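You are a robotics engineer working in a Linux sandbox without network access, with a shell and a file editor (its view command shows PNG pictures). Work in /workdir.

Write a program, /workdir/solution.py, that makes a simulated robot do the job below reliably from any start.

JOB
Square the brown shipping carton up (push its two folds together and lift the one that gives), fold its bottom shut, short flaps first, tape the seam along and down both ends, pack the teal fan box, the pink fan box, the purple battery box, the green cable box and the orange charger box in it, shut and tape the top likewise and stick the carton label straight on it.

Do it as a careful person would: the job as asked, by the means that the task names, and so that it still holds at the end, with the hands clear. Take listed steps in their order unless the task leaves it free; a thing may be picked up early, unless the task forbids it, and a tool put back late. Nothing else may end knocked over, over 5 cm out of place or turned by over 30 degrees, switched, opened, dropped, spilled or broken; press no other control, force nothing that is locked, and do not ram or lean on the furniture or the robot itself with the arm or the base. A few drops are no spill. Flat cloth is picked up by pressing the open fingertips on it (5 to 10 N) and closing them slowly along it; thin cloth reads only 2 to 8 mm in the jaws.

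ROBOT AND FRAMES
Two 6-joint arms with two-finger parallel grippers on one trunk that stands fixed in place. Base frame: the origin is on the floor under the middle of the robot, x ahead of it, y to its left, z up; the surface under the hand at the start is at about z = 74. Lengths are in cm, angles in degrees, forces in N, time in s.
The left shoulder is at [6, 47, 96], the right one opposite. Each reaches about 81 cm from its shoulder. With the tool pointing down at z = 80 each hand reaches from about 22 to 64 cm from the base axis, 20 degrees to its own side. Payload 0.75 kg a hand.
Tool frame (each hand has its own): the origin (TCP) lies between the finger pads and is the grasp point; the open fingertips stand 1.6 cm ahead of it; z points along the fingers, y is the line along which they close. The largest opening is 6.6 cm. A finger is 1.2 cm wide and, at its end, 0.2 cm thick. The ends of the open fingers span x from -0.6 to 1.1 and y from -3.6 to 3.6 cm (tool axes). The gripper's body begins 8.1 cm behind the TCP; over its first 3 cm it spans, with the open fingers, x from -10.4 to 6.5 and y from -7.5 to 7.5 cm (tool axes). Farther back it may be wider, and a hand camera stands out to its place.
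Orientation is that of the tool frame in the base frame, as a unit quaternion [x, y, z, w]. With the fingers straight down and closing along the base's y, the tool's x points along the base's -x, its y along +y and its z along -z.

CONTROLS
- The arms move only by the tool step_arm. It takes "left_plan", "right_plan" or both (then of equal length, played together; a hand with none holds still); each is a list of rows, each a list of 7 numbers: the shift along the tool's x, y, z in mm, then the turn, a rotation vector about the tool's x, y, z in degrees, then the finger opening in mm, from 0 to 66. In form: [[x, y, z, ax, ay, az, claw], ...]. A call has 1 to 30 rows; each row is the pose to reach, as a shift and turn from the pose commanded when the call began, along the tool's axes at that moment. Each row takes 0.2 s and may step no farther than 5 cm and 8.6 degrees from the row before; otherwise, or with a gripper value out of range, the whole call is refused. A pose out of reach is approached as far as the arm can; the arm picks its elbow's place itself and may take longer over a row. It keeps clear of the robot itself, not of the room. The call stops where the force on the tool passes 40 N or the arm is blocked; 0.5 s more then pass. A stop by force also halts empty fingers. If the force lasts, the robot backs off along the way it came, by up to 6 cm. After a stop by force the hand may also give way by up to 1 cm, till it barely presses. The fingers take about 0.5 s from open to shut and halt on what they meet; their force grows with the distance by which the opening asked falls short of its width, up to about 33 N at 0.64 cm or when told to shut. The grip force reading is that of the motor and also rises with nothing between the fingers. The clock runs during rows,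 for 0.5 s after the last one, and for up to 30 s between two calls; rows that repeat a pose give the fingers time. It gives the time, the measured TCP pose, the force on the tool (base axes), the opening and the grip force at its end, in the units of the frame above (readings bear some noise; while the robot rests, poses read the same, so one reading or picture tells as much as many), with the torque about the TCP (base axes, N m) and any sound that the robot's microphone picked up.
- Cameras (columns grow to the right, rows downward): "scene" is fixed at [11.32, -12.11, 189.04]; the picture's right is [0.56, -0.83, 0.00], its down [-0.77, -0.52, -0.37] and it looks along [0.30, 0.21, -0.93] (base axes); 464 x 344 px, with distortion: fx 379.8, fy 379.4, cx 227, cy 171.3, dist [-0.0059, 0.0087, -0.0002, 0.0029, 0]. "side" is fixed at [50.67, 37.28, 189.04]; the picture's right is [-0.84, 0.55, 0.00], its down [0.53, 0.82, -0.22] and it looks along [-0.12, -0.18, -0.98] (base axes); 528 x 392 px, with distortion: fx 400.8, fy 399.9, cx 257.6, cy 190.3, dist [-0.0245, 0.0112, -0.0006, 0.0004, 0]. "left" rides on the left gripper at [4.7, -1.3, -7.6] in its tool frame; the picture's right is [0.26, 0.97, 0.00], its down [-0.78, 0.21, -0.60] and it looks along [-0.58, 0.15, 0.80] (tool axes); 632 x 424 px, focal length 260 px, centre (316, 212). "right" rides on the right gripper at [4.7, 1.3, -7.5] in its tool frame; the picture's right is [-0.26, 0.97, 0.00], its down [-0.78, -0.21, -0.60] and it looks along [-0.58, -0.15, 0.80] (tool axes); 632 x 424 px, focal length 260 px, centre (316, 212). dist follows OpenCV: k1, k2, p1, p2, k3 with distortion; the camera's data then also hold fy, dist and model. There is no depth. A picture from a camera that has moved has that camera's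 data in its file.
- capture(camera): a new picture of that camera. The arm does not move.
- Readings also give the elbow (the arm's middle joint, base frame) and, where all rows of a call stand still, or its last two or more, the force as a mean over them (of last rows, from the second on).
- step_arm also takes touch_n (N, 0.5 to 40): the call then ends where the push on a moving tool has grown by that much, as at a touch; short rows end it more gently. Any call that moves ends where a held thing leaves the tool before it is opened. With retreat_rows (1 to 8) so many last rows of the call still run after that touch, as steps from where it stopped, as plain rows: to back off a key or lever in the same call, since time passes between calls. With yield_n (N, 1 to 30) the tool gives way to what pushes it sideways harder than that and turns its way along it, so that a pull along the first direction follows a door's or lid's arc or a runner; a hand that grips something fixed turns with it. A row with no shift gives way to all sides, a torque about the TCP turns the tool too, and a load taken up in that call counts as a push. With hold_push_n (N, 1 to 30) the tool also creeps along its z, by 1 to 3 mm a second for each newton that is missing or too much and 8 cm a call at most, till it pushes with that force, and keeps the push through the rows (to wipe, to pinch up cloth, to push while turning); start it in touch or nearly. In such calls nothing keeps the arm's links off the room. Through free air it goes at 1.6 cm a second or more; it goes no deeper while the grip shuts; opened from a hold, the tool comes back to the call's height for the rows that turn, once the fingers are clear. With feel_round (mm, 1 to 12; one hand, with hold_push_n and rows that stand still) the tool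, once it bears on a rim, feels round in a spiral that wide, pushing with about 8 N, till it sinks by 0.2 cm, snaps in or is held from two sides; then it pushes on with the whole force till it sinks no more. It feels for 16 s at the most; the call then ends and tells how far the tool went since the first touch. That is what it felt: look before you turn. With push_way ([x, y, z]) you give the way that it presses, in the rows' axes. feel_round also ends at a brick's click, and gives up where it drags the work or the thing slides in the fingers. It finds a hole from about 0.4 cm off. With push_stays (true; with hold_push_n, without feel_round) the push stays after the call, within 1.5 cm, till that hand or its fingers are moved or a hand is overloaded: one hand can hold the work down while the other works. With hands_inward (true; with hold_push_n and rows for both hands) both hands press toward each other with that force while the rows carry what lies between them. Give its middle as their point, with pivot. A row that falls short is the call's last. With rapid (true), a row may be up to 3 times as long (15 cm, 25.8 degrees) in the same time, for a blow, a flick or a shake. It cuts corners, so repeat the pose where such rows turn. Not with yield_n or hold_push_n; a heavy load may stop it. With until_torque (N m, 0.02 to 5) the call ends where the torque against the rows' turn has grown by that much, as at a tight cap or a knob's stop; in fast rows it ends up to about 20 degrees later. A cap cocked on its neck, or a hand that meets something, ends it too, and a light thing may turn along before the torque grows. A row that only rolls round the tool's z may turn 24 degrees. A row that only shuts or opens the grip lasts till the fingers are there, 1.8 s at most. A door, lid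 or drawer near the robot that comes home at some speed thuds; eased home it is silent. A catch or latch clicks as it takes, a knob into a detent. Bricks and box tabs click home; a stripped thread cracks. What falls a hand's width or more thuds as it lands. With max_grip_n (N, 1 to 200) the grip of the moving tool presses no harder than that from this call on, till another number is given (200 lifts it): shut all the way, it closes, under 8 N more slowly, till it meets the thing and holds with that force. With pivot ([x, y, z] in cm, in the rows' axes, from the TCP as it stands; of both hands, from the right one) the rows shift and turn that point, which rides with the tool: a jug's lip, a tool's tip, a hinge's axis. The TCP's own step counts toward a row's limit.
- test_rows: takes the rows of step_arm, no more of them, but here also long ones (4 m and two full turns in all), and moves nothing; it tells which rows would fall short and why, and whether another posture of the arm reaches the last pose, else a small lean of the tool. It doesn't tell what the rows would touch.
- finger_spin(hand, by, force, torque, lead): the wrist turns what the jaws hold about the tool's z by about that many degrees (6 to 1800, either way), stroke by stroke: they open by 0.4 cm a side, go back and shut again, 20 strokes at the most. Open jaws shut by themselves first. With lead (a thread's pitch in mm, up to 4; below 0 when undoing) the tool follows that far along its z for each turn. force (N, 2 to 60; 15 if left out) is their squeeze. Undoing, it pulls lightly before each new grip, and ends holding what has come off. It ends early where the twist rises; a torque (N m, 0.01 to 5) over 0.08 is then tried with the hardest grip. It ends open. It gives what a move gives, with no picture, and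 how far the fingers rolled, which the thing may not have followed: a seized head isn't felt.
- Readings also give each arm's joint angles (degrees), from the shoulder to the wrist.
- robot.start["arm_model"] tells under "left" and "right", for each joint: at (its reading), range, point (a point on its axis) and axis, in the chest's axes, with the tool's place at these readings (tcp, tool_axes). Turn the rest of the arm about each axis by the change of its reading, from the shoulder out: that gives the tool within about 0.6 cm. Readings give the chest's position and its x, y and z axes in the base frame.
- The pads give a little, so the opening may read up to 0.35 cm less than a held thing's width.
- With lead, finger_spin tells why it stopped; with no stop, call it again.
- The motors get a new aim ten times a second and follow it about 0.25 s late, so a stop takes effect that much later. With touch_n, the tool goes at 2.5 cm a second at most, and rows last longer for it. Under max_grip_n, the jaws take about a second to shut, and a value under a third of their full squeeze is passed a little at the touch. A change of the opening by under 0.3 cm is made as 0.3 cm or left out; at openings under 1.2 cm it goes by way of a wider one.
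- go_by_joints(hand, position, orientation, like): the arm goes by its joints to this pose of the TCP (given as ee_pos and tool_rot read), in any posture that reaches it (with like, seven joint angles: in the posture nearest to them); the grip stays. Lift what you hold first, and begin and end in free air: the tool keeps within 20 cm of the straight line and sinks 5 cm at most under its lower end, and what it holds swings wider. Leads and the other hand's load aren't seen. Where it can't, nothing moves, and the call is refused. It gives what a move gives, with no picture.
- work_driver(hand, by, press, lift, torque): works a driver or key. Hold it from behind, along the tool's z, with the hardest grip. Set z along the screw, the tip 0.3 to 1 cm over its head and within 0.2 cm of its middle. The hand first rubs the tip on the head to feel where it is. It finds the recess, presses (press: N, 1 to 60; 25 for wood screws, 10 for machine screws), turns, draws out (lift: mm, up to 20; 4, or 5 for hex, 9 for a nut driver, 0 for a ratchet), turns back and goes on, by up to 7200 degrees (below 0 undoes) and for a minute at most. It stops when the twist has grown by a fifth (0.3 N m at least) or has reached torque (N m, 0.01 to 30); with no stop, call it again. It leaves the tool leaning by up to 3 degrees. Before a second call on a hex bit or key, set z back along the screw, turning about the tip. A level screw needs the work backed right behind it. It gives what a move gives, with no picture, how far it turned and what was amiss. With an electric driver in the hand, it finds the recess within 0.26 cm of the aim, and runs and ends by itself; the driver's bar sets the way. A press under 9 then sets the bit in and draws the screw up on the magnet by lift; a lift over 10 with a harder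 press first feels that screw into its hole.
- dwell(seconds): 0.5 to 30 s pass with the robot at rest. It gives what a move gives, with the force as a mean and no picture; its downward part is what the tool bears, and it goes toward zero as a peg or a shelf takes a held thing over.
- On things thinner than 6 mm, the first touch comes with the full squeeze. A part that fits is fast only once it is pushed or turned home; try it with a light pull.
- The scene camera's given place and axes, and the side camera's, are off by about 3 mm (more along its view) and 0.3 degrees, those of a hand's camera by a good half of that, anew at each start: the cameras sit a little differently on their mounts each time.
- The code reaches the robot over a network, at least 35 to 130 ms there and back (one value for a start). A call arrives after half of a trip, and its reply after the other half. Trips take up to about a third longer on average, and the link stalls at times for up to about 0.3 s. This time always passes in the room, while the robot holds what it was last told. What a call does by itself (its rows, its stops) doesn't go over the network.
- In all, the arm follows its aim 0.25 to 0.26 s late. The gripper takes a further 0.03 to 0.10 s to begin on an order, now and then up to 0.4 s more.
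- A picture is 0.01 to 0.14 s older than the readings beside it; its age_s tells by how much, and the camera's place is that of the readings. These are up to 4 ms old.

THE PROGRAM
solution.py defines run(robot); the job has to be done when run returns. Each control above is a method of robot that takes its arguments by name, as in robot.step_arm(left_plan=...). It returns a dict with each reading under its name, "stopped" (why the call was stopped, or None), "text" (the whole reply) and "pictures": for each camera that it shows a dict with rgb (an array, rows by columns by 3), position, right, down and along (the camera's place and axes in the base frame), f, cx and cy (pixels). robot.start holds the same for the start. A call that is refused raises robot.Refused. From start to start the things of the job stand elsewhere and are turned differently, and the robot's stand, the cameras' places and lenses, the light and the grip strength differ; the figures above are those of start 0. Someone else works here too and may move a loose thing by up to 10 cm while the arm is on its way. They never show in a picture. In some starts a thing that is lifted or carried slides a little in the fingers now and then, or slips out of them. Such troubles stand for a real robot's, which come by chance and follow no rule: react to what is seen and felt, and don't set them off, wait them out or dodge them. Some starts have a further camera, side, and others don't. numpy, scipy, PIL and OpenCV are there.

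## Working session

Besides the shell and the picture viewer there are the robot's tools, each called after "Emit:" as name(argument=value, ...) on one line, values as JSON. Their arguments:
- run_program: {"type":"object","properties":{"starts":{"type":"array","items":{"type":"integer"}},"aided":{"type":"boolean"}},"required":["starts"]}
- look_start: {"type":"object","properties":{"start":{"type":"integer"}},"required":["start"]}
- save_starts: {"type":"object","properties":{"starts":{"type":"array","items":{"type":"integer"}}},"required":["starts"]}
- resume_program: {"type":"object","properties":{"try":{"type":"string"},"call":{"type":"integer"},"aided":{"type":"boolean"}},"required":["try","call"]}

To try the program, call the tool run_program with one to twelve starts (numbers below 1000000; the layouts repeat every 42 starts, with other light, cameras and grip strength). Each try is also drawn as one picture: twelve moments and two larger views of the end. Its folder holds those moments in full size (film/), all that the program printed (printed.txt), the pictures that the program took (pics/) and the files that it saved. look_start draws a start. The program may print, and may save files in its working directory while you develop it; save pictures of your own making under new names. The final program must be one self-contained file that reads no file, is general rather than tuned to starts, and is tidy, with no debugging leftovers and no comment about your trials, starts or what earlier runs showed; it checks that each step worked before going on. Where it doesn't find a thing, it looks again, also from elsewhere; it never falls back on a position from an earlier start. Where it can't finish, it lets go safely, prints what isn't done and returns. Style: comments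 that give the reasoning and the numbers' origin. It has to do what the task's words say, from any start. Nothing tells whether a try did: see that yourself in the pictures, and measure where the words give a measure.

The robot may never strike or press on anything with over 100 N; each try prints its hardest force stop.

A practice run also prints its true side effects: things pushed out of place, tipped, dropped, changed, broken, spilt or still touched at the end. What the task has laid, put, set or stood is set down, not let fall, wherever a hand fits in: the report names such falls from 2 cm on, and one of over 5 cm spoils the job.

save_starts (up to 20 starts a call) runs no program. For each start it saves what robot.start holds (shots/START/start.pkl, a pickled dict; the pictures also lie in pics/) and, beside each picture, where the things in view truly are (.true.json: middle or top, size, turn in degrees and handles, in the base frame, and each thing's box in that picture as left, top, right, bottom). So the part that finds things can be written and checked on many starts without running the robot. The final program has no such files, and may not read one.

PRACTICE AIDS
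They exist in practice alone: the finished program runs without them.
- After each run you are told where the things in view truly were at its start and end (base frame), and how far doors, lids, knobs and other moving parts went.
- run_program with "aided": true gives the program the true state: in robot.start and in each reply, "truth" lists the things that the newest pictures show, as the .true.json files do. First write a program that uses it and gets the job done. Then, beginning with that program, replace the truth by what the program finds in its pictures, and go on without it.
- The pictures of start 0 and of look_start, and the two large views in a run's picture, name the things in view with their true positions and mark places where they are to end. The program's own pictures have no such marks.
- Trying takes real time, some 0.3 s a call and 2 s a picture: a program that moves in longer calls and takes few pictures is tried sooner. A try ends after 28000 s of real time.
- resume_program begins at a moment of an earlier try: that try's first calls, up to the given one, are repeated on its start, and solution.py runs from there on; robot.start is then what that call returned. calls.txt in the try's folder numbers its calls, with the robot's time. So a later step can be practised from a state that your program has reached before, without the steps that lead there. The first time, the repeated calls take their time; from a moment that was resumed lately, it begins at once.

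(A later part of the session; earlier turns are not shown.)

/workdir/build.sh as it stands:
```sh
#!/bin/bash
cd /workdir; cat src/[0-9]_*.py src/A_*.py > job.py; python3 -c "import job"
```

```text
truly, parts that move: brown shipping carton back wall turns from 90 (shut) to 0 (open) degrees: 178 at the start, 45 to 178 on the way, 89.5 at the end; brown shipping carton back bottom flap turns from 90 (shut) to 0 (open) degrees: 0 at the start, -0.8 to 90.3 on the way, 90 at the end; brown shipping carton right wall turns from 90 (shut) to 0 (open) degrees: 2 at the start, 2 to 135 on the way, 90.5 at the end; brown shipping carton right bottom flap turns from 90 (shut) to 0 (open) degrees: -0 at the start, -0.6 to 111.3 on the way, 89.8 at the end; brown shipping carton back top flap turns from 90 (shut) to 0 (open) degrees: 0 at the start, -15.7 to 90.3 on the way, 90.2 at the end; brown shipping carton front bottom flap turns from 90 (shut) to 0 (open) degrees: 0 at the start, 0 to 90.3 on the way, 90 at the end; brown shipping carton left wall turns from 90 (shut) to 0 (open) degrees: 2 at the start, 2 to 135 on the way, 90.5 at the end; brown shipping carton left bottom flap turns from 90 (shut) to 0 (open) degrees: 0 at the start, -0.8 to 110 on the way, 89.8 at the end
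The carton is packed and labelled.

start 255: the program ran to its end; ended at 907 s after 587 calls; force stops 0; side effects: none; picture: runs/172_start255/film.png
truly, at the start (base frame, cm): brown shipping carton middle [39.0, 14.0, 74.2], turned -90.0 degrees; teal fan box middle [59.2, 22.4, 77.3], turned -95.0 degrees; brown shipping carton inside top [34.5, 14.0, 83.3], turned -90.0 degrees; pink fan box middle [53.4, 41.7, 77.3], turned 150.0 degrees; purple battery box middle [41.0, 29.9, 75.2], turned -6.0 degrees; green cable box middle [33.9, 44.5, 75.2], turned -178.0 degrees; orange charger box middle [29.6, 54.5, 75.7], turned 30.0 degrees; carton label middle [49.5, -39.0, 81.5], turned -90.0 degrees; brown shipping carton back bottom flap middle [29.4, -4.0, 75.2], turned to 0.0 degrees (shut 90.0, open 0.0); brown shipping carton front bottom flap middle [29.4, 14.0, 74.2], turned to 0.0 degrees (shut 90.0, open 0.0); brown shipping carton right bottom flap middle [29.8, -7.5, 74.5], turned to -0.0 degrees (shut 90.0, open 0.0); brown shipping carton back wall middle [39.0, -4.0, 75.2], turned to 178.0 degrees (shut 90.0, open 0.0); brown shipping carton left bottom flap middle [29.8, 17.5, 74.9], turned to 0.0 degrees (shut 90.0, open 0.0); brown shipping carton right wall middle [39.0, -7.5, 74.5], turned to 2.0 degrees (shut 90.0, open 0.0); brown shipping carton left wall middle [39.0, 17.5, 74.9], turned to 2.0 degrees (shut 90.0, open 0.0); brown shipping carton back top flap middle [48.6, -4.0, 75.2], turned to 0.0 degrees (shut 90.0, open 0.0)
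truly, at the end (base frame, cm): brown shipping carton middle [55.1, 1.1, 79.2], turned -97.0 degrees; carton label middle [50.8, 2.3, 84.5], turned -7.0 degrees; brown shipping carton right top flap middle [45.2, -5.6, 83.9], turned to 90.0 degrees (shut 90.0, open 0.0); brown shipping carton right wall middle [44.5, -10.1, 79.2], turned to 92.0 degrees (shut 90.0, open 0.0); red tape gun middle [41.1, -25.7, 76.9], turned 11.0 degrees; brown shipping carton left top flap middle [46.8, 10.6, 83.9], turned to 90.0 degrees (shut 90.0, open 0.0); brown shipping carton back top flap middle [41.5, 3.4, 84.3], turned to 90.3 degrees (shut 90.0, open 0.0); brown shipping carton left wall middle [47.5, 15.1, 79.2], turned to 92.0 degrees (shut 90.0, open 0.0); brown shipping carton back wall middle [36.9, 3.9, 79.2], turned to 88.0 degrees (shut 90.0, open 0.0); brown shipping carton front top flap middle [50.5, 1.7, 84.3], turned to 90.3 degrees (shut 90.0, open 0.0); label feeder middle [52.1, -39.0, 77.7], turned -90.0 degrees
truly, parts that move: brown shipping carton back bottom flap turns from 90 (shut) to 0 (open) degrees: 0 at the start, -0.5 to 90.3 on the way, 90 at the end; brown shipping carton front bottom flap turns from 90 (shut) to 0 (open) degrees: 0 at the start, 0 to 90.3 on the way, 90 at the end; brown shipping carton right bottom flap turns from 90 (shut) to 0 (open) degrees: -0 at the start, -0.8 to 110.5 on the way, 89.8 at the end; brown shipping carton back wall turns from 90 (shut) to 0 (open) degrees: 178 at the start, 45 to 178 on the way, 88 at the end; brown shipping carton left bottom flap turns from 90 (shut) to 0 (open) degrees: 0 at the start, -1.4 to 109.7 on the way, 89.8 at the end; brown shipping carton right wall turns from 90 (shut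) to 0 (open) degrees: 2 at the start, 2 to 135 on the way, 92 at the end; brown shipping carton left wall turns from 90 (shut) to 0 (open) degrees: 2 at the start, 2 to 135 on the way, 92 at the end; brown shipping carton back top flap turns from 90 (shut) to 0 (open) degrees: 0 at the start, -17.9 to 90.3 on the way, 90.3 at the end
While packing the teal box, the fingers missed the teal box.
While packing the teal box, the fingers missed the teal box.
The carton is packed and labelled.

start 256: the program ran to its end; ended at 910 s after 572 calls; force stops 0; side effects: none; picture: runs/172_start256/film.png
truly, at the start (base frame, cm): brown shipping carton middle [34.0, 14.0, 74.2], turned -90.0 degrees; teal fan box middle [43.0, 33.5, 77.3], turned 0.0 degrees; brown shipping carton inside top [29.5, 14.0, 83.3], turned -90.0 degrees; pink fan box middle [48.8, 48.7, 77.3], turned 158.0 degrees; purple battery box middle [31.7, 55.0, 75.2], turned -158.0 degrees; green cable box middle [22.7, 35.8, 75.2], turned 164.0 degrees; orange charger box middle [22.9, 45.2, 75.7], turned -108.0 degrees; carton label middle [44.5, -39.0, 81.5], turned -90.0 degrees; brown shipping carton back wall middle [34.0, -4.0, 75.2], turned to 178.0 degrees (shut 90.0, open 0.0); brown shipping carton back top flap middle [43.6, -4.0, 75.2], turned to 0.0 degrees (shut 90.0, open 0.0); brown shipping carton back bottom flap middle [24.4, -4.0, 75.2], turned to 0.0 degrees (shut 90.0, open 0.0); brown shipping carton right top flap middle [43.2, -7.5, 74.5], turned to -0.0 degrees (shut 90.0, open 0.0); brown shipping carton right bottom flap middle [24.8, -7.5, 74.5], turned to -0.0 degrees (shut 90.0, open 0.0); brown shipping carton front top flap middle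 [43.6, 14.0, 74.2], turned to 0.0 degrees (shut 90.0, open 0.0); brown shipping carton left wall middle [34.0, 17.5, 74.9], turned to 2.0 degrees (shut 90.0, open 0.0); brown shipping carton front bottom flap middle [24.4, 14.0, 74.2], turned to 0.0 degrees (shut 90.0, open 0.0)
truly, at the end (base frame, cm): brown shipping carton middle [49.1, 1.3, 79.2], turned -100.0 degrees; carton label middle [44.4, 2.5, 84.5], turned -10.0 degrees; brown shipping carton right top flap middle [38.8, -5.0, 83.9], turned to 90.0 degrees (shut 90.0, open 0.0); brown shipping carton right wall middle [37.9, -9.5, 79.2], turned to 91.3 degrees (shut 90.0, open 0.0); brown shipping carton left top flap middle [41.3, 11.0, 83.9], turned to 90.0 degrees (shut 90.0, open 0.0); red tape gun middle [35.1, -25.8, 76.9], turned 11.0 degrees; brown shipping carton back top flap middle [35.6, 4.0, 84.3], turned to 90.2 degrees (shut 90.0, open 0.0); brown shipping carton left wall middle [42.2, 15.5, 79.2], turned to 91.3 degrees (shut 90.0, open 0.0); brown shipping carton front top flap middle [44.6, 2.0, 84.3], turned to 90.3 degrees (shut 90.0, open 0.0); brown shipping carton back wall middle [31.1, 4.7, 79.2], turned to 88.7 degrees (shut 90.0, open 0.0); label feeder middle [47.1, -39.0, 77.7], turned -90.0 degrees; brown shipping carton front bottom flap middle [44.6, 2.0, 74.2], turned to 90.0 degrees (shut 90.0, open 0.0)
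truly, parts that move: brown shipping carton back wall turns from 90 (shut) to 0 (open) degrees: 178 at the start, 45 to 178 on the way, 88.7 at the end; brown shipping carton back top flap turns from 90 (shut) to 0 (open) degrees: 0 at the start, -18.5 to 90.3 on the way, 90.2 at the end; brown shipping carton back bottom flap turns from 90 (shut) to 0 (open) degrees: 0 at the start, -1 to 90.3 on the way, 90 at the end; brown shipping carton right top flap turns from 90 (shut) to 0 (open) degrees: -0 at the start, -0 to 105.9 on the way, 90 at the end; brown shipping carton right bottom flap turns from 90 (shut) to 0 (open) degrees: -0 at the start, -0.8 to 110.2 on the way, 89.7 at the end; brown shipping carton front top flap turns from 90 (shut) to 0 (open) degrees: 0 at the start, -17.2 to 90.3 on the way, 90.3 at the end; brown shipping carton left wall turns from 90 (shut) to 0 (open) degrees: 2 at the start, 2 to 135 on the way, 91.3 at the end; brown shipping carton front bottom flap turns from 90 (shut) to 0 (open) degrees: 0 at the start, 0 to 90.3 on the way, 90 at the end
The carton is packed and labelled.

start 257: the program ran to its end; ended at 917 s after 558 calls; force stops 0; side effects: none; picture: runs/172_start257/film.png
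truly, at the start (base frame, cm): brown shipping carton middle [39.0, 14.0, 74.2], turned -90.0 degrees; teal fan box middle [55.5, 41.6, 77.3], turned -13.0 degrees; brown shipping carton inside top [34.5, 14.0, 83.3], turned -90.0 degrees; pink fan box middle [33.2, 44.3, 77.3], turned 2.0 degrees; purple battery box middle [51.7, 30.7, 75.2], turned 22.0 degrees; green cable box middle [28.0, 53.7, 75.2], turned 99.0 degrees; orange charger box middle [45.2, 53.6, 75.7], turned -165.0 degrees; carton label middle [49.5, -39.0, 81.5], turned -90.0 degrees; brown shipping carton back bottom flap middle [29.4, -4.0, 75.2], turned to 0.0 degrees (shut 90.0, open 0.0); brown shipping carton back wall middle [39.0, -4.0, 75.2], turned to 178.0 degrees (shut 90.0, open 0.0); brown shipping carton front bottom flap middle [29.4, 14.0, 74.2], turned to 0.0 degrees (shut 90.0, open 0.0); brown shipping carton left bottom flap middle [29.8, 17.5, 74.9], turned to 0.0 degrees (shut 90.0, open 0.0); brown shipping carton left wall middle [39.0, 17.5, 74.9], turned to 2.0 degrees (shut 90.0, open 0.0); brown shipping carton back top flap middle [48.6, -4.0, 75.2], turned to 0.0 degrees (shut 90.0, open 0.0); brown shipping carton front top flap middle [48.6, 14.0, 74.2], turned to 0.0 degrees (shut 90.0, open 0.0); brown shipping carton left top flap middle [48.2, 17.5, 74.9], turned to 0.0 degrees (shut 90.0, open 0.0)
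truly, at the end (base frame, cm): brown shipping carton middle [54.0, 0.7, 79.2], turned -100.0 degrees; carton label middle [49.6, 1.1, 84.5], turned -10.0 degrees; brown shipping carton right top flap middle [43.6, -5.8, 83.9], turned to 90.0 degrees (shut 90.0, open 0.0); brown shipping carton right wall middle [42.8, -10.3, 79.2], turned to 89.9 degrees (shut 90.0, open 0.0); red tape gun middle [40.8, -26.0, 76.9], turned 10.0 degrees; brown shipping carton left top flap middle [46.3, 10.2, 83.9], turned to 90.0 degrees (shut 90.0, open 0.0); brown shipping carton back top flap middle [40.4, 3.0, 84.3], turned to 90.3 degrees (shut 90.0, open 0.0); brown shipping carton left wall middle [47.1, 14.7, 79.2], turned to 89.9 degrees (shut 90.0, open 0.0); brown shipping carton front top flap middle [49.5, 1.4, 84.3], turned to 90.3 degrees (shut 90.0, open 0.0); brown shipping carton back wall middle [35.9, 3.7, 79.2], turned to 90.1 degrees (shut 90.0, open 0.0); label feeder middle [52.1, -39.0, 77.7], turned -90.0 degrees
truly, parts that move: brown shipping carton back bottom flap turns from 90 (shut) to 0 (open) degrees: 0 at the start, -1.4 to 90.3 on the way, 90 at the end; brown shipping carton back wall turns from 90 (shut) to 0 (open) degrees: 178 at the start, 45 to 178 on the way, 90.1 at the end; brown shipping carton front bottom flap turns from 90 (shut) to 0 (open) degrees: 0 at the start, 0 to 90.3 on the way, 90 at the end; brown shipping carton left bottom flap turns from 90 (shut) to 0 (open) degrees: 0 at the start, -1.9 to 110.1 on the way, 89.8 at the end; brown shipping carton left wall turns from 90 (shut) to 0 (open) degrees: 2 at the start, 2 to 135 on the way, 89.9 at the end; brown shipping carton back top flap turns from 90 (shut) to 0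 (open) degrees: 0 at the start, -17.9 to 90.3 on the way, 90.3 at the end; brown shipping carton front top flap turns from 90 (shut) to 0 (open) degrees: 0 at the start, -17.1 to 90.3 on the way, 90.3 at the end; brown shipping carton left top flap turns from 90 (shut) to 0 (open) degrees: 0 at the start, -1.3 to 105.8 on the way, 90 at the end
The carton is packed and labelled.
```

View /workdir/runs/172_start252/film.png

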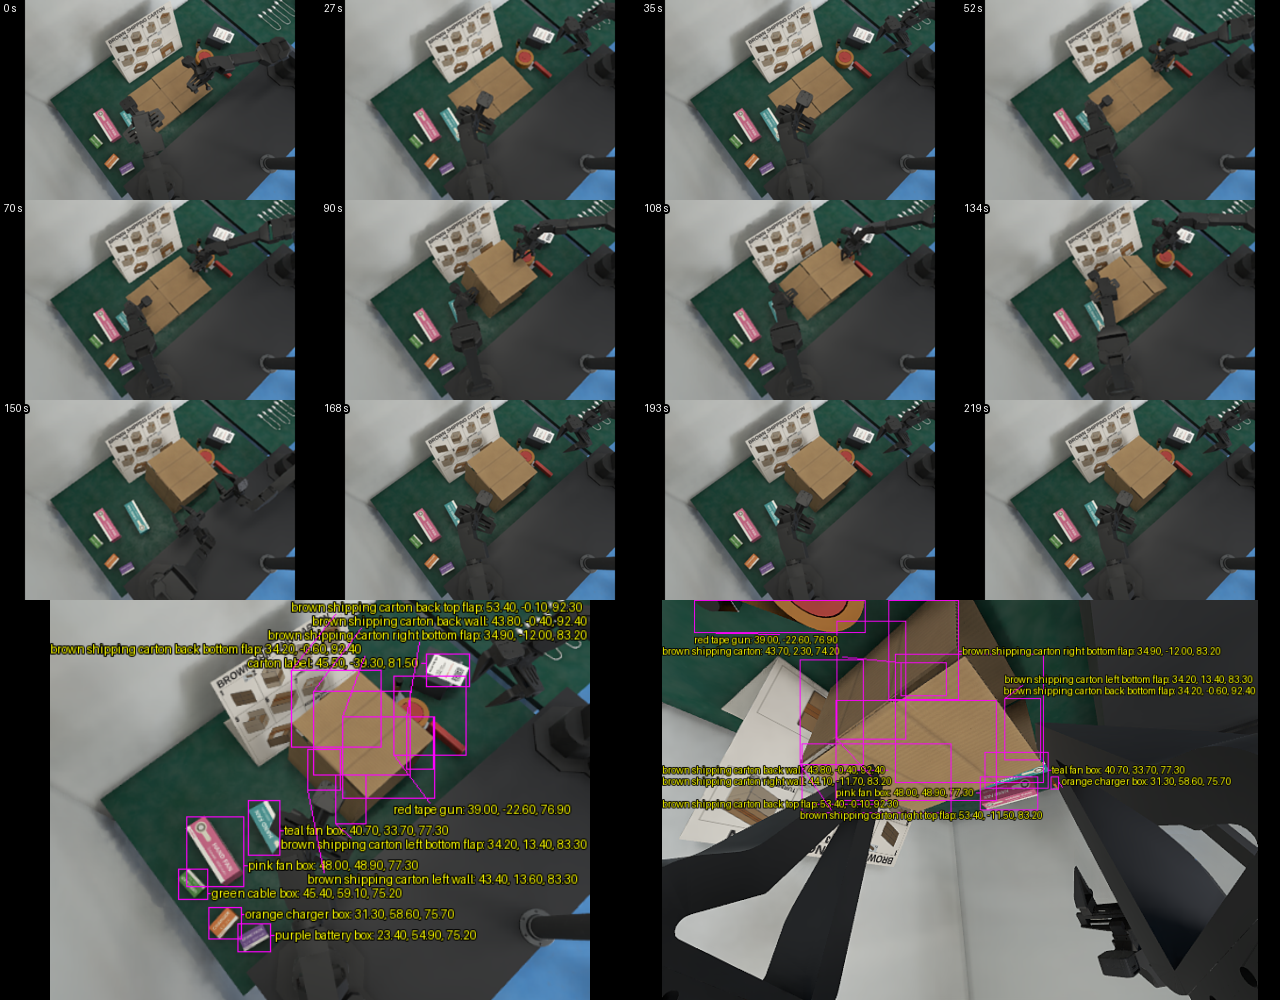

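```bash
cd /workdir && cat runs/172_start252/calls.txt | cut -c1-220; ls runs/172_start252/pics | grep png | tr '\n' ' '; ls src; cat final.sh go.sh
```

```text
1 0.9 s go_by_joints
2 1.7 s go_by_joints
3 6.1 s step_arm
4 6.2 s capture
5 6.3 s capture
6 8.3 s step_arm
7 8.4 s capture
8 8.5 s capture
9 10.8 s step_arm
10 10.9 s capture
11 11.0 s capture
12 16.6 s step_arm
13 16.7 s capture
14 16.9 s capture
15 19.1 s step_arm
16 19.2 s capture
17 19.3 s capture
18 27.1 s step_arm
19 27.2 s capture
20 27.3 s capture
21 27.4 s capture
22 27.5 s capture
23 30.7 s step_arm
24 30.8 s capture
25 30.9 s capture
26 34.9 s step_arm
27 35.0 s capture
28 35.1 s capture
29 35.2 s capture
30 35.4 s capture
31 40.1 s step_arm
32 41.5 s step_arm
33 43.0 s step_arm
34 43.9 s step_arm
35 46.6 s step_arm
36 48.9 s step_arm
37 52.4 s step_arm
38 55.8 s step_arm
39 59.1 s step_arm
40 62.0 s step_arm
41 63.4 s step_arm
42 64.4 s step_arm
43 66.4 s step_arm
44 67.8 s step_arm
45 70.4 s step_arm
46 74.2 s step_arm
47 76.0 s step_arm
48 78.6 s step_arm
49 79.8 s step_arm
50 83.0 s step_arm
51 84.4 s step_arm
52 85.2 s step_arm
53 90.5 s step_arm
54 91.9 s step_arm
55 93.7 s step_arm
56 95.8 s step_arm
57 96.6 s step_arm
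58 98.2 s step_arm
59 99.7 s step_arm
60 102.2 s step_arm
61 102.3 s capture
62 102.4 s capture
63 102.5 s capture
64 102.6 s capture
65 106.8 s step_arm
66 108.4 s step_arm
67 109.2 s step_arm
68 113.6 s step_arm
69 114.8 s step_arm
70 117.4 s step_arm
71 119.1 s step_arm
72 120.5 s step_arm
73 122.3 s step_arm
74 124.0 s step_arm
75 127.5 s step_arm
76 134.2 s dwell
77 139.2 s step_arm
78 142.0 s step_arm
79 142.1 s capture
80 142.2 s capture
81 142.2 s capture
82 142.4 s capture
83 149.9 s step_arm
84 151.1 s step_arm
85 152.5 s step_arm
86 153.7 s step_arm
87 154.7 s step_arm
88 156.1 s step_arm
89 157.4 s step_arm
90 158.4 s step_arm
91 160.1 s step_arm
92 161.4 s step_arm
93 167.7 s step_arm
94 167.7 s capture
95 167.8 s capture
96 167.9 s capture
97 168.0 s capture
98 175.3 s step_arm
99 176.6 s step_arm
100 178.0 s step_arm
101 179.0 s step_arm
102 180.3 s step_arm
103 181.7 s step_arm
104 183.1 s step_arm
105 183.9 s step_arm
106 185.4 s step_arm
107 186.8 s step_arm
108 193.1 s step_arm
109 193.2 s capture
110 193.3 s capture
111 193.4 s capture
112 193.5 s capture
113 200.7 s step_arm
114 201.9 s step_arm
115 203.3 s step_arm
116 204.5 s step_arm
117 205.5 s step_arm
118 207.1 s step_arm
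119 208.5 s step_arm
120 209.5 s step_arm
121 211.1 s step_arm
122 212.5 s step_arm
123 218.7 s step_arm
000_left.png 000_right.png 000_scene.png 000_side.png 005_left.png 006_right.png 008_left.png 009_right.png 011_left.png 012_right.png 015_left.png 016_right.png 018_left.png 019_right.png 022_scene.png 023_side.png 024_left.png 025_right.png 027_left.png 028_right.png 031_scene.png 032_side.png 033_left.png 034_right.png 076_scene.png 077_side.png 078_left.png 079_right.png 099_scene.png 100_side.png 101_left.png 102_right.png 117_scene.png 118_side.png 119_left.png 120_right.png 134_scene.png 135_side.png 136_left.png 137_right.png 1_arms.py
2_eyes.py
3_things.py
4_bench.py
5_carton.py
6_flaps.py
7_tape.py
8_pack.py
9_label.py
A_run.py
#!/bin/bash
cd /workdir; ./build.sh && grep -v "^ *print('" job.py > solution.py && python3 -c "import solution" && wc -l solution.py && grep -n "print(" solution.py; awk 'length>125{print FILENAME": "FNR": "length}' solution.py | wc -l
#!/bin/bash
# go.sh "harness args"
cd /workdir; ./build.sh && printf "import sys\nsys.path.insert(0,'/workdir')\nfrom dev import *\nrun=harness($1)\n" > solution.py
```

```bash
cd /workdir && cat src/5_carton.py
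```

```text
# ---------------------------------------------------------------------------------------------
# Squaring, turning and tumbling the carton
# ---------------------------------------------------------------------------------------------

FLAT_HALF = 21.4  # from the flat carton's middle to a fold
RAISED = 84       # the angle to which the tube is raised against the left fingers
FOOTHOLD = 11     # each hand's push on top of it from there: its folds resist with 6 N, the table holds half the push


def finger(side):
    """The end of one open finger, in the tool's axes."""
    return vec(0, side * OPEN / 2, 1.6)


class Handler(Bench):

    def make_room(self, margin):
        """Slides the flat carton under two fingertips to where the hands fit in beside its folds."""
        hands = np.array([(x, side * (FLAT_HALF + out), z) for x in (-1.8, 0, 1.8) for side, out, z in (
            (1, 1.4, 0), (1, 3.4, 3), (1, 5.6, 6.4), (1, 8.5, 6.4), (1, 11.3, 6), (-1, 1.4, 0), (-1, 3.6, 5.6))])
        rim = np.array([(x, y, 0.5) for x in np.linspace(-14.2, 14.2, 13) for y in np.linspace(-FLAT_HALF, FLAT_HALF, 19)
                        if abs(x) > 14 or abs(y) > 21 or abs(y) > 11 and abs(x) < 1])

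        def cost(place):
            effort = 0.3 * place.distance(now) + 0.02 * abs(place.yaw - now.yaw) + (4 + 3 * attempt) * (place != now)
            reach = max(place.x - 45, 0) + max(place.y - 13, 0) + 2 * max(self.near + 11 - place.x, 0)
            # The flaps that rise must pass the edge of the robot's base plate.
            under = 18.3 - min(place(-14.2, y)[0] for y in (-FLAT_HALF, 14))
            return effort + reach + 0.5 * max(abs(place.yaw) - 7, 0) + 50 * max(under, 0)

        def tip(arm, place, height, push=0 * Z):
            return arm.reaching(Way(place(0, 13 * arm.side, height), DOWN, 0, push))

        for attempt in range(3):
            now = self.carton
            places = [Place(now.x + dx, now.y + dy, now.yaw * share) for dx in range(-12, 9)
                      for dy in np.arange(-9, 9.1, 0.5) for share in (0, 0.25, 0.5, 0.75, 1)]
            # The hands may also take the folds a little off their middle.
            choices = {aside: self.roomiest(places, np.r_[hands + aside * X, rim], margin, cost)
                       for aside in (0, -1.5, -3, 2)}
            self.aside = min(choices, key=lambda aside: choices[aside][0] + abs(aside))
            goal = choices[self.aside][1]
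            print('roomiest', np.round(list(vars(goal).values()), 1), self.aside, round(choices[self.aside][0], 1))
            if goal.distance(now) < 1 and abs(goal.yaw - now.yaw) < 3:
                return
            self.move({arm: tip(arm, now, 12) for arm in self.both}, swing=True)
            self.move({arm: tip(arm, now, 3) for arm in self.both})
            # The table's friction, about half the push, is added along the way.
            drag = {arm: 2.5 * unit(tip(arm, goal, 0).point - tip(arm, now, 0).point) - 5 * Z for arm in self.both}
            self.move({arm: [tip(arm, now, 1, -5 * Z), tip(arm, goal, 1, drag[arm]), tip(arm, goal, 1),
                             tip(arm, goal, 4), tip(arm, goal, 12)] for arm in self.both}, step=1)
            self.carton = goal
            self.find_carton(FLAT_CARTON, *self.both, spread=(6, 6, 15))

    def on_edge(self, floor, angle, push=(0, 0), off=(0, 0)):
        """The open right hand astride the tube's upper edge: one pad beside it, one fingertip on top.

        `floor` is the wall that lies on the table; `push` and `off` are inward and upward.
        """
        tilt = np.interp(angle, (10, 30), (18, 24))
        depth = OPEN * sin(tilt)
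        return Way(floor(*upper_edge(-1, angle) + (self.aside, off[0] + depth * sin(tilt), off[1] - depth)),
                   floor.axes @ rot(X, tilt) @ DOWN, OPEN, floor.axes @ vec(0, *push), finger(-1))

    def at_fold(self, floor, angle, push, off=0.0, height=0.0):
        """The left fingers as a stop at the fold that stays down, leaning clear of the rising wall."""
        return Way(floor(self.aside, LONG - 0.1 + off, self.level[self.left] + height + np.interp(angle, (10, 40), (0, 0.5))),
                   floor.axes @ rot(X, -max(19, angle - 50)) @ DOWN, 0, floor.axes @ vec(0, -push, -push / 8))

    def prise(self, force, ledge):
        """Pushes the folds together and lifts the right one; tells whether the carton gave.

        Flat, it is close to a dead centre: it opens only if the long walls take the push, so the
        left fingers lean until their tip meets the lower layer and the right ones bear on the upper.
        """
        # A leaning fingertip digs in if it slides on the table, so the carton is pushed the last bit up to it.
        gap = 0.7
        floor = self.carton.moved(0, FLAT_HALF - LONG + BOARD + gap)

        def station(arm, angle, push, off=0.0, height=0.0, down=0.0):
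            if arm is self.left:
                way = replace(self.at_fold(floor, angle, push, off, height), at=TIP - 0.5 * X,
                              axes=floor.axes @ rot(X, -max(9, 0.25 * angle)) @ DOWN @ rot(Z, 90))
            else:
                way = Way(floor(*upper_edge(-1, angle) + (self.aside, 0.3 - off, self.level[arm] + height - 1.3)),
                          floor.axes @ rot(X, 3 + 0.5 * angle) @ DOWN, 0, floor.axes @ Y * push)
            return replace(way, push=way.push - down * Z)

        def go(*stations, **how):
            self.move({arm: [station(arm, *numbers) for numbers in stations] for arm in self.both}, **how)

        def apart(distance):
            print('apart', np.linalg.norm(self.left.here().point - self.right.here().point))
            return abs(np.linalg.norm(self.left.here().point - self.right.here().point) - distance) < 1.3

        self.level, beside = dict.fromkeys(self.both, 0.0), {self.left: 0, self.right: gap + 1}
        # The hands come down over the carton; on their way out they nudge aside what stands too close to it.
        go((2, 0, -3, 12), swing=True)
        go((2, 0, -3, 2.4))
        go((2, 0, 2.8, 2.2), step=1.5, touching=True)
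        self.move({arm: station(arm, 2, 0, off, 2) for arm, off in beside.items()})
        for arm, off in beside.items():
            self.level[arm] = self.arms.touch(arm, station(arm, 2, 0, off, -2), 6, step=0.25) - 2
        # A stop shifts the arms' aim; that is made good in free air before the tips are pressed down.
        for height, down in ((0.7, 0), (0, 4)):
            self.move({arm: station(arm, 2, 0, off, height, down) for arm, off in beside.items()}, step=0.4)
        print('level', np.round(list(self.level.values()), 2))
        if max(self.level.values()) < ledge:  # else a hand has come down on something
            self.move({self.right: station(self.right, 2, 6, 0, 0, 4)}, step=0.4, hold=1)
            go((2, 10, 0, 0, 4), hold=1)
        if max(self.level.values()) < ledge and apart(2 * FLAT_HALF):
            go((2, force, 0, 0, 2), (8, force), step=0.5, hold=2)
            if apart(2 * FLAT_HALF):
                go((12, 18), (17, 14), (25, 10), (45, 6), step=0.8)
                # Opened to 45 degrees, the folds are 2.8 cm closer than those of a carton lifted flat.
                if apart(2 * FLAT_HALF - 2.8):
                    go((52, 5), step=1.5, hold=4)  # it keeps 11 degrees of that
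                    go((45, 2), (30, 0), (15, 0, 1.3), step=1.5, touching=True)
                    self.move({self.right: self.right.way.shifted(7 * Z)})
                    self.carton = floor
                    return True
                go((25, 6), (2, 6), step=1.5)
        self.move({arm: [station(arm, 2, 0, off + 0.3, height) for height in (0.5, 12)] for arm, off in beside.items()},
                  step=1.5)
        return False

    def open_up(self, sagged):
        """Raises the tube against the left fingers, sliding it along to give them room, and holds it."""
        floor = self.carton
        for height, swing in ((9, True), (2, False), (0.1, False)):
            self.move({self.left: self.at_fold(floor, sagged, 0, 0.8, height),
                       self.right: self.on_edge(floor, sagged, off=(-1, height))}, step=2, swing=swing, touching=height < 1)
        slide = np.clip(floor.y - 3, 0, 16.5)
        stations = [(floor.moved(0, np.interp(angle, (max(sagged, 25), 80), (0, -slide))), angle, 5)
                    for angle in (*np.linspace(sagged, 80, 6), RAISED)]
        self.move({self.left: [self.at_fold(*station) for station in stations],
                   self.right: [self.on_edge(at, angle, (push, 0), (0, 0.3)) for at, angle, push in stations]},
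                  step=1, turn=4)
        self.carton = stations[-1][0]
        self.move({self.right: self.on_edge(self.carton, RAISED, (3, -FOOTHOLD))})
        aside = self.at_fold(self.carton, RAISED, 0, 3, 3)
        self.move({self.left: [self.at_fold(self.carton, RAISED, 0, 1.5, 1.5), aside, aside.shifted(19 * Z)]})

    def overbend(self, start):
        """The left fingertips lean the tube over to the folds' limit of 135 degrees and let the card set.

        Held there for some seconds, it springs back by just the 45 degrees to square.
        """
        def on_top(angle, push=0.0, height=0.0):
            point = self.carton(*upper_edge(1, angle) + (0, -5, height))
            return self.left.reaching(Way(point, self.carton.axes @ DOWN, 0, -push * Z))

        self.move({self.left: on_top(start, 0, 4)}, swing=True)
        self.move({self.left: on_top(start, 7)}, step=1)
        if self.right.way.push.any():  # short of upright, the fingertips' own push would fold it flat again
            self.move({self.left: [on_top(a, FOOTHOLD) for a in (90, 100)],
                       self.right: [self.on_edge(self.carton, a, (2, -push)) for a, push in ((90, FOOTHOLD), (100, 6))]},
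                      step=1)
            start = 100
            self.move({self.right: [self.on_edge(self.carton, start, off=off) for off in ((-1, 1), (-5, 7))]})
        self.move({self.left: [on_top(a, np.interp(a, (85, 100, 125), (7, FOOTHOLD, 2)))
                               for a in np.linspace(start, 137, 8)]}, step=1)
        self.arms.wait(6)
        self.move({self.left: [*(on_top(a, 2) for a in np.linspace(135, 93, 6)), on_top(93, 0, 1), on_top(93, 0, 6)]}, step=1)

    def find_tube(self):
        self.withdraw(*self.both)
        views = self.views(*self.both)
        fits = [fit(views, CARD, tube, (*vars(self.carton).values(), angle), (8, 10, 15, 30)) for angle in (20, 55, 90)]
        best = max(fits, key=lambda numbers: cover(views, CARD, tube(*numbers)) * (numbers[3] < 140))
        numbers = fit(views, CARD, tube, best, (2, 2, 5, 10))
        self.carton, self.angle = Place(*numbers[:3]), numbers[3]
        print('tube', np.round(numbers, 1))
        if self.angle < 6:  # flat, whose place is its middle
            self.carton, self.angle = self.carton.moved(0, (BOARD - WIDE) * cos(self.angle)), None

    def open_flat(self):
        for margin, force, ledge in ((0.5, 22, 0.35), (1, 26, 0.45), (1.5, 28, 0.6)):
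            self.find_carton(FLAT_CARTON, *self.both)
            self.make_room(margin)
            if self.prise(force, ledge):
                self.angle = 11
                return
        raise Trouble("the flat carton does not open")

    def square(self):
        for _ in range(5):
            if self.angle is not None:
                self.find_tube()
            if self.angle is None:
                self.open_flat()
            if abs(self.angle - 90) < 9:
                return
            if self.angle < 65:
                self.open_up(self.angle)
            self.overbend(RAISED if self.angle < 65 else self.angle)
        raise Trouble("the carton does not stay square")

    def on_flap_edge(self, arm, place, foot, pitch, height, claw, back=0.0, angle=90):
        """A hand at the short flap that faces the robot while the carton lies; at a pitch of 90 it stands.

        `foot` is how far the carton reaches from its walls' middle to the end that it will stand on.
        The hands are nearly level and high on the flaps: so they pass over the robot's base plate
        at first, and are still within reach at the end.
        """
        frame, skew = place.axes @ rot(Y, pitch), rot(X, angle - 90)
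        middle = place(0, 0, WIDE * cos(pitch) + foot * sin(pitch) + height)
        point = vec(2.6 - WALL / 2 - FLAP - back, arm.side * (LONG - BOARD / 2), -WIDE) + skew @ Z * (WIDE + 6.9)
        return Way(middle + frame @ point, frame @ skew @ pointing(0, self.dip + 2 * back), claw, at=TCP)

    def choose_dip(self):
        """The flattest grip on the lying carton's flaps at which the hands' cameras clear the base plate."""
        for self.dip in range(3, 16, 2):
            ways = {arm: self.on_flap_edge(arm, self.carton, 0, 0, -0.3, 0, 0, self.angle) for arm in self.both}
            if all(arm.solve(way) is not None and clearance(*arm.forward(arm.asked(way)), BASE) > 0.3
                   for arm, way in ways.items()):
                return

    def choose_spot(self, nearest, foot):
        """Where the standing carton is worked on: well on the table, in reach and with room to turn it."""
        def cost(place):
            beyond = any(arm.solve(self.on_flap_edge(arm, place, foot, 90, 0.5, 0), spare=2) is None for arm in self.both)
            return 0.3 * abs(place.y - 4) + 0.4 * place.x + 6 * max(self.near + 10.2 - place.x, 0) + 100 * beyond

        places = [Place(x, y) for x in np.arange(nearest, 45, 0.5) for y in np.arange(-4, 14, 0.5)]
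        _, self.spot = self.roomiest(places, np.r_[disc(16.2, (0, 0, 0.5)), disc(17.5, (0, 0, 6))], 0.5, cost)

    def stand_up(self, foot):
        """Pinches the short flaps of the lying carton and stands it on the spot."""
        start = self.carton

        def go(*stations, **how):
            self.move({arm: [self.on_flap_edge(arm, place, foot, *rest) for place, *rest in stations]
                       for arm in self.both}, **how)

        go((start, 0, 8, 5, 6, self.angle), swing=True)
        go((start, 0, 0, 5, 6, self.angle))
        go((start, 0, 0, 5, 0, self.angle), step=1.5)
        self.arms.grip(0, *self.both)
        if not all(0.1 < arm.opening < 0.5 for arm in self.both):
            raise Trouble("the fingers missed the carton's flaps")
        go(*((start.toward(self.spot, pitch / 90), pitch, np.interp(pitch, (75, 90), (1.5, 0.4)), 0)
             for pitch in range(0, 91, 10)), step=2, turn=6)
        go((self.spot, 90, -0.3, 0), step=0.4, hold=2, touching=True)
        self.arms.grip(4, *self.both)
        self.move({arm: [replace(arm.way.shifted(vec(-4, 0, 0.5)), axes=pointing(0, 80)),
                         replace(arm.way.shifted(vec(-6, 0, 6)), axes=pointing(0, 65))] for arm in self.both}, step=2)
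        self.carton, self.angle = self.spot, 90

    def stands_on_head(self):
        """Whether the standing carton's outline fits better than the lying one's; updates the place."""
        self.withdraw(*self.both)
        views, standing = self.views(*self.both), HEADSTAND.refine(self.views(*self.both), self.spot, (6, 6, 15))
        if standing is None:
            return False
        lying = tube(*fit(views, CARD, tube, (self.carton.x, self.carton.y, self.carton.yaw, 90), (8, 6, 15, 10)))
        print('headstand', cover(views, CARD, placed(standing, *HEADSTAND.parts)), cover(views, CARD, lying))
        if cover(views, CARD, placed(standing, *HEADSTAND.parts)) < cover(views, CARD, lying):
            return False
        self.carton = standing
        return True

    def stand_on_head(self):
        if self.spot and self.stands_on_head():
            return
        self.square()
        self.choose_dip()
        self.choose_spot(34, WALL / 2 + FLAP)
        self.stand_up(WALL / 2 + FLAP)
        if not self.stands_on_head():
            raise Trouble("the carton does not stand")

    def lay_over(self, tipped):
        """Lays the carton on its side, taped end away from the robot; its end walls now bear a squeeze.

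        The hands hold it toward its near side, so that they end above the things beside it, but with
        the outer fingertip 2 cm inside the wall's edge. `tipped` is 0 if it stands, 90 if it lies askew.
        """
        start, goal = self.carton.moved((FLAP - BOARD) / 2 * sin(tipped)), self.spot.moved(1)

        def station(arm, share, height, out=0.0, push=0.0):
            place, pitch = start.toward(goal, min(2.25 * share, 1)), tipped + (90 - tipped) * share
            frame, outward = place.axes @ rot(Y, pitch), place.axes @ Y * arm.side
            middle = place(0, 0, (WALL / 2 + FLAP) * cos(pitch) + WIDE * sin(pitch) + height)
            return Way(middle + frame @ vec(-4.3, 0, -1) + outward * (LONG + out),
                       place.axes @ rot(X, 6 * arm.side) @ rot(Y, 0.95 * pitch + 18) @ pointing(-90 * arm.side, 0),
                       6.3, -push * outward, vec(0, 0, 1.6))

        def go(*stations, **how):
            self.move({arm: [station(arm, *numbers) for numbers in stations] for arm in self.both}, **how)

        go((0, 8, 4), swing=True)
        go((0, 0, 3))
        go((0, 0, 0), (0, 0, 0, 18), step=0.8, hold=1)
        go((0, 3, 0, 18), step=1.2)
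        go(*((share, 3, 0, 18) for share in np.linspace(1 / 9, 1, 5)), step=2)
        go((1, 0, 0, 18), step=0.8, hold=1)
        go((1, 0, 0.5), (1, 0, 3), step=1.2)
        go((1, 15, 6))
        self.carton = goal.moved(-FLAP / 2)

    def taped_side(self):
        """Where the taped bottom is, as the tape on the right end wall shows it. All ways have the same outline."""
        view = self.find_carton(OPEN_CARTON, *self.both, spread=(5, 3, 10))[-1]
        patch = np.array([[(x, -LONG, z) for x in (-1, 0, 1)] for z in (5.5, 6.5, 7.5)])
        tans = {side: view.sample(view.tan, self.carton(0, 0, WIDE) + patch @ (self.carton.axes @ rot(Y, pitch)).T).mean()
                for side, pitch in (("up", 0), ("far", 90), ("down", 180))}
        print('side', tans)
        return max(tans, key=tans.get)

    def turn_upright(self):
        self.dip = 3
        self.choose_spot(38.5, WALL / 2 + BOARD)
        if self.taped_side() == "up":
            self.lay_over(0)
        if self.taped_side() == "far" and (abs(self.carton.yaw) > 6 or self.carton.x < self.spot.x - 6.5):
            self.lay_over(90)
        if self.taped_side() == "far":
            self.carton = self.carton.moved((FLAP - BOARD) / 2)
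            self.choose_dip()
            self.stand_up(WALL / 2 + BOARD)
        if self.taped_side() != "down":
            raise Trouble("the carton does not stand on its bottom")

    def twist_to(self, goal, top, wall):
        """Turns the shut carton between open fingertips, the left ones on the wall that faces `wall`.

        They slide on the card, so only their push turns it; packed, it needs them toward opposite corners.
        """
        start = self.carton
        squeeze, aside, dip = (12, 0, 58) if self.boxes else (15, 2.5 * np.clip((goal.yaw - start.yaw) / 20, -1, 1), 65)

        def on_wall(arm, place, out, height=0.0, push=0.0):
            azimuth = place.yaw + wall + (0 if arm is self.left else 180)
            normal, along, _ = rot(Z, azimuth).T
            point = place(0, 0, top - 2.5 + height) + normal * ((LONG if wall % 180 else WIDE) + out) - along * aside
            return arm.reaching(Way(point, pointing(azimuth + 180, dip), OPEN, -push * normal))

        def go(*stations, **how):
            self.move({arm: [on_wall(arm, *station) for station in stations] for arm in self.both}, **how)

        go((start, 2, 7), swing=True)
        go((start, 2.5, 4.5), (start, 2))
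        self.carton = start.toward(goal, 0.5)
        # It is slid to the spot first, as its corners need the room there.
        go((start, 0, 0, squeeze), *((replace(goal, yaw=yaw), 0, 0, squeeze) for yaw in np.linspace(start.yaw, goal.yaw, 10)),
           step=1.3)
        self.carton = goal
        go((goal, 1.2), (goal, 2, 4), (goal, 2, 7))

    def push_out(self, top):
        """It turns about where its weight lies and so creeps toward the robot; both hands push it back."""
        def station(arm, x, height=0.0):
            return Way(vec(x - WIDE, self.carton.y + 9 * arm.side, TABLE + top - 3 + height), pointing(0, 72), OPEN)

        near, far = self.carton.x - 2, self.spot.x + 0.5
        self.move({arm: station(arm, near, 8) for arm in self.both}, swing=True)
        self.move({arm: [station(arm, near), station(arm, far), station(arm, far - 2), station(arm, far - 2, 8)]
                   for arm in self.both}, step=1.2)
        self.carton = replace(self.carton, x=self.spot.x)

    def turn_round(self, top):
        """By 180 degrees, so that the other end faces the right hand, in strokes as long as the wrists allow."""
        for _ in range(8):
            self.find_carton(carton(top), *self.both, spread=(6, 4, 45))
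            if abs(self.carton.yaw - 180) > 8 or abs(self.carton.y - self.spot.y) > 4:
                wall = 90 * np.ceil((35 - self.carton.yaw) / 90)
                self.twist_to(replace(self.spot, yaw=min(135 - wall, 180)), top, wall)
            elif self.carton.x < self.spot.x - 3:
                self.push_out(top)
            else:
                self.carton = self.carton.moved(yaw=-180)
                return
        raise Trouble("the carton does not turn")
```

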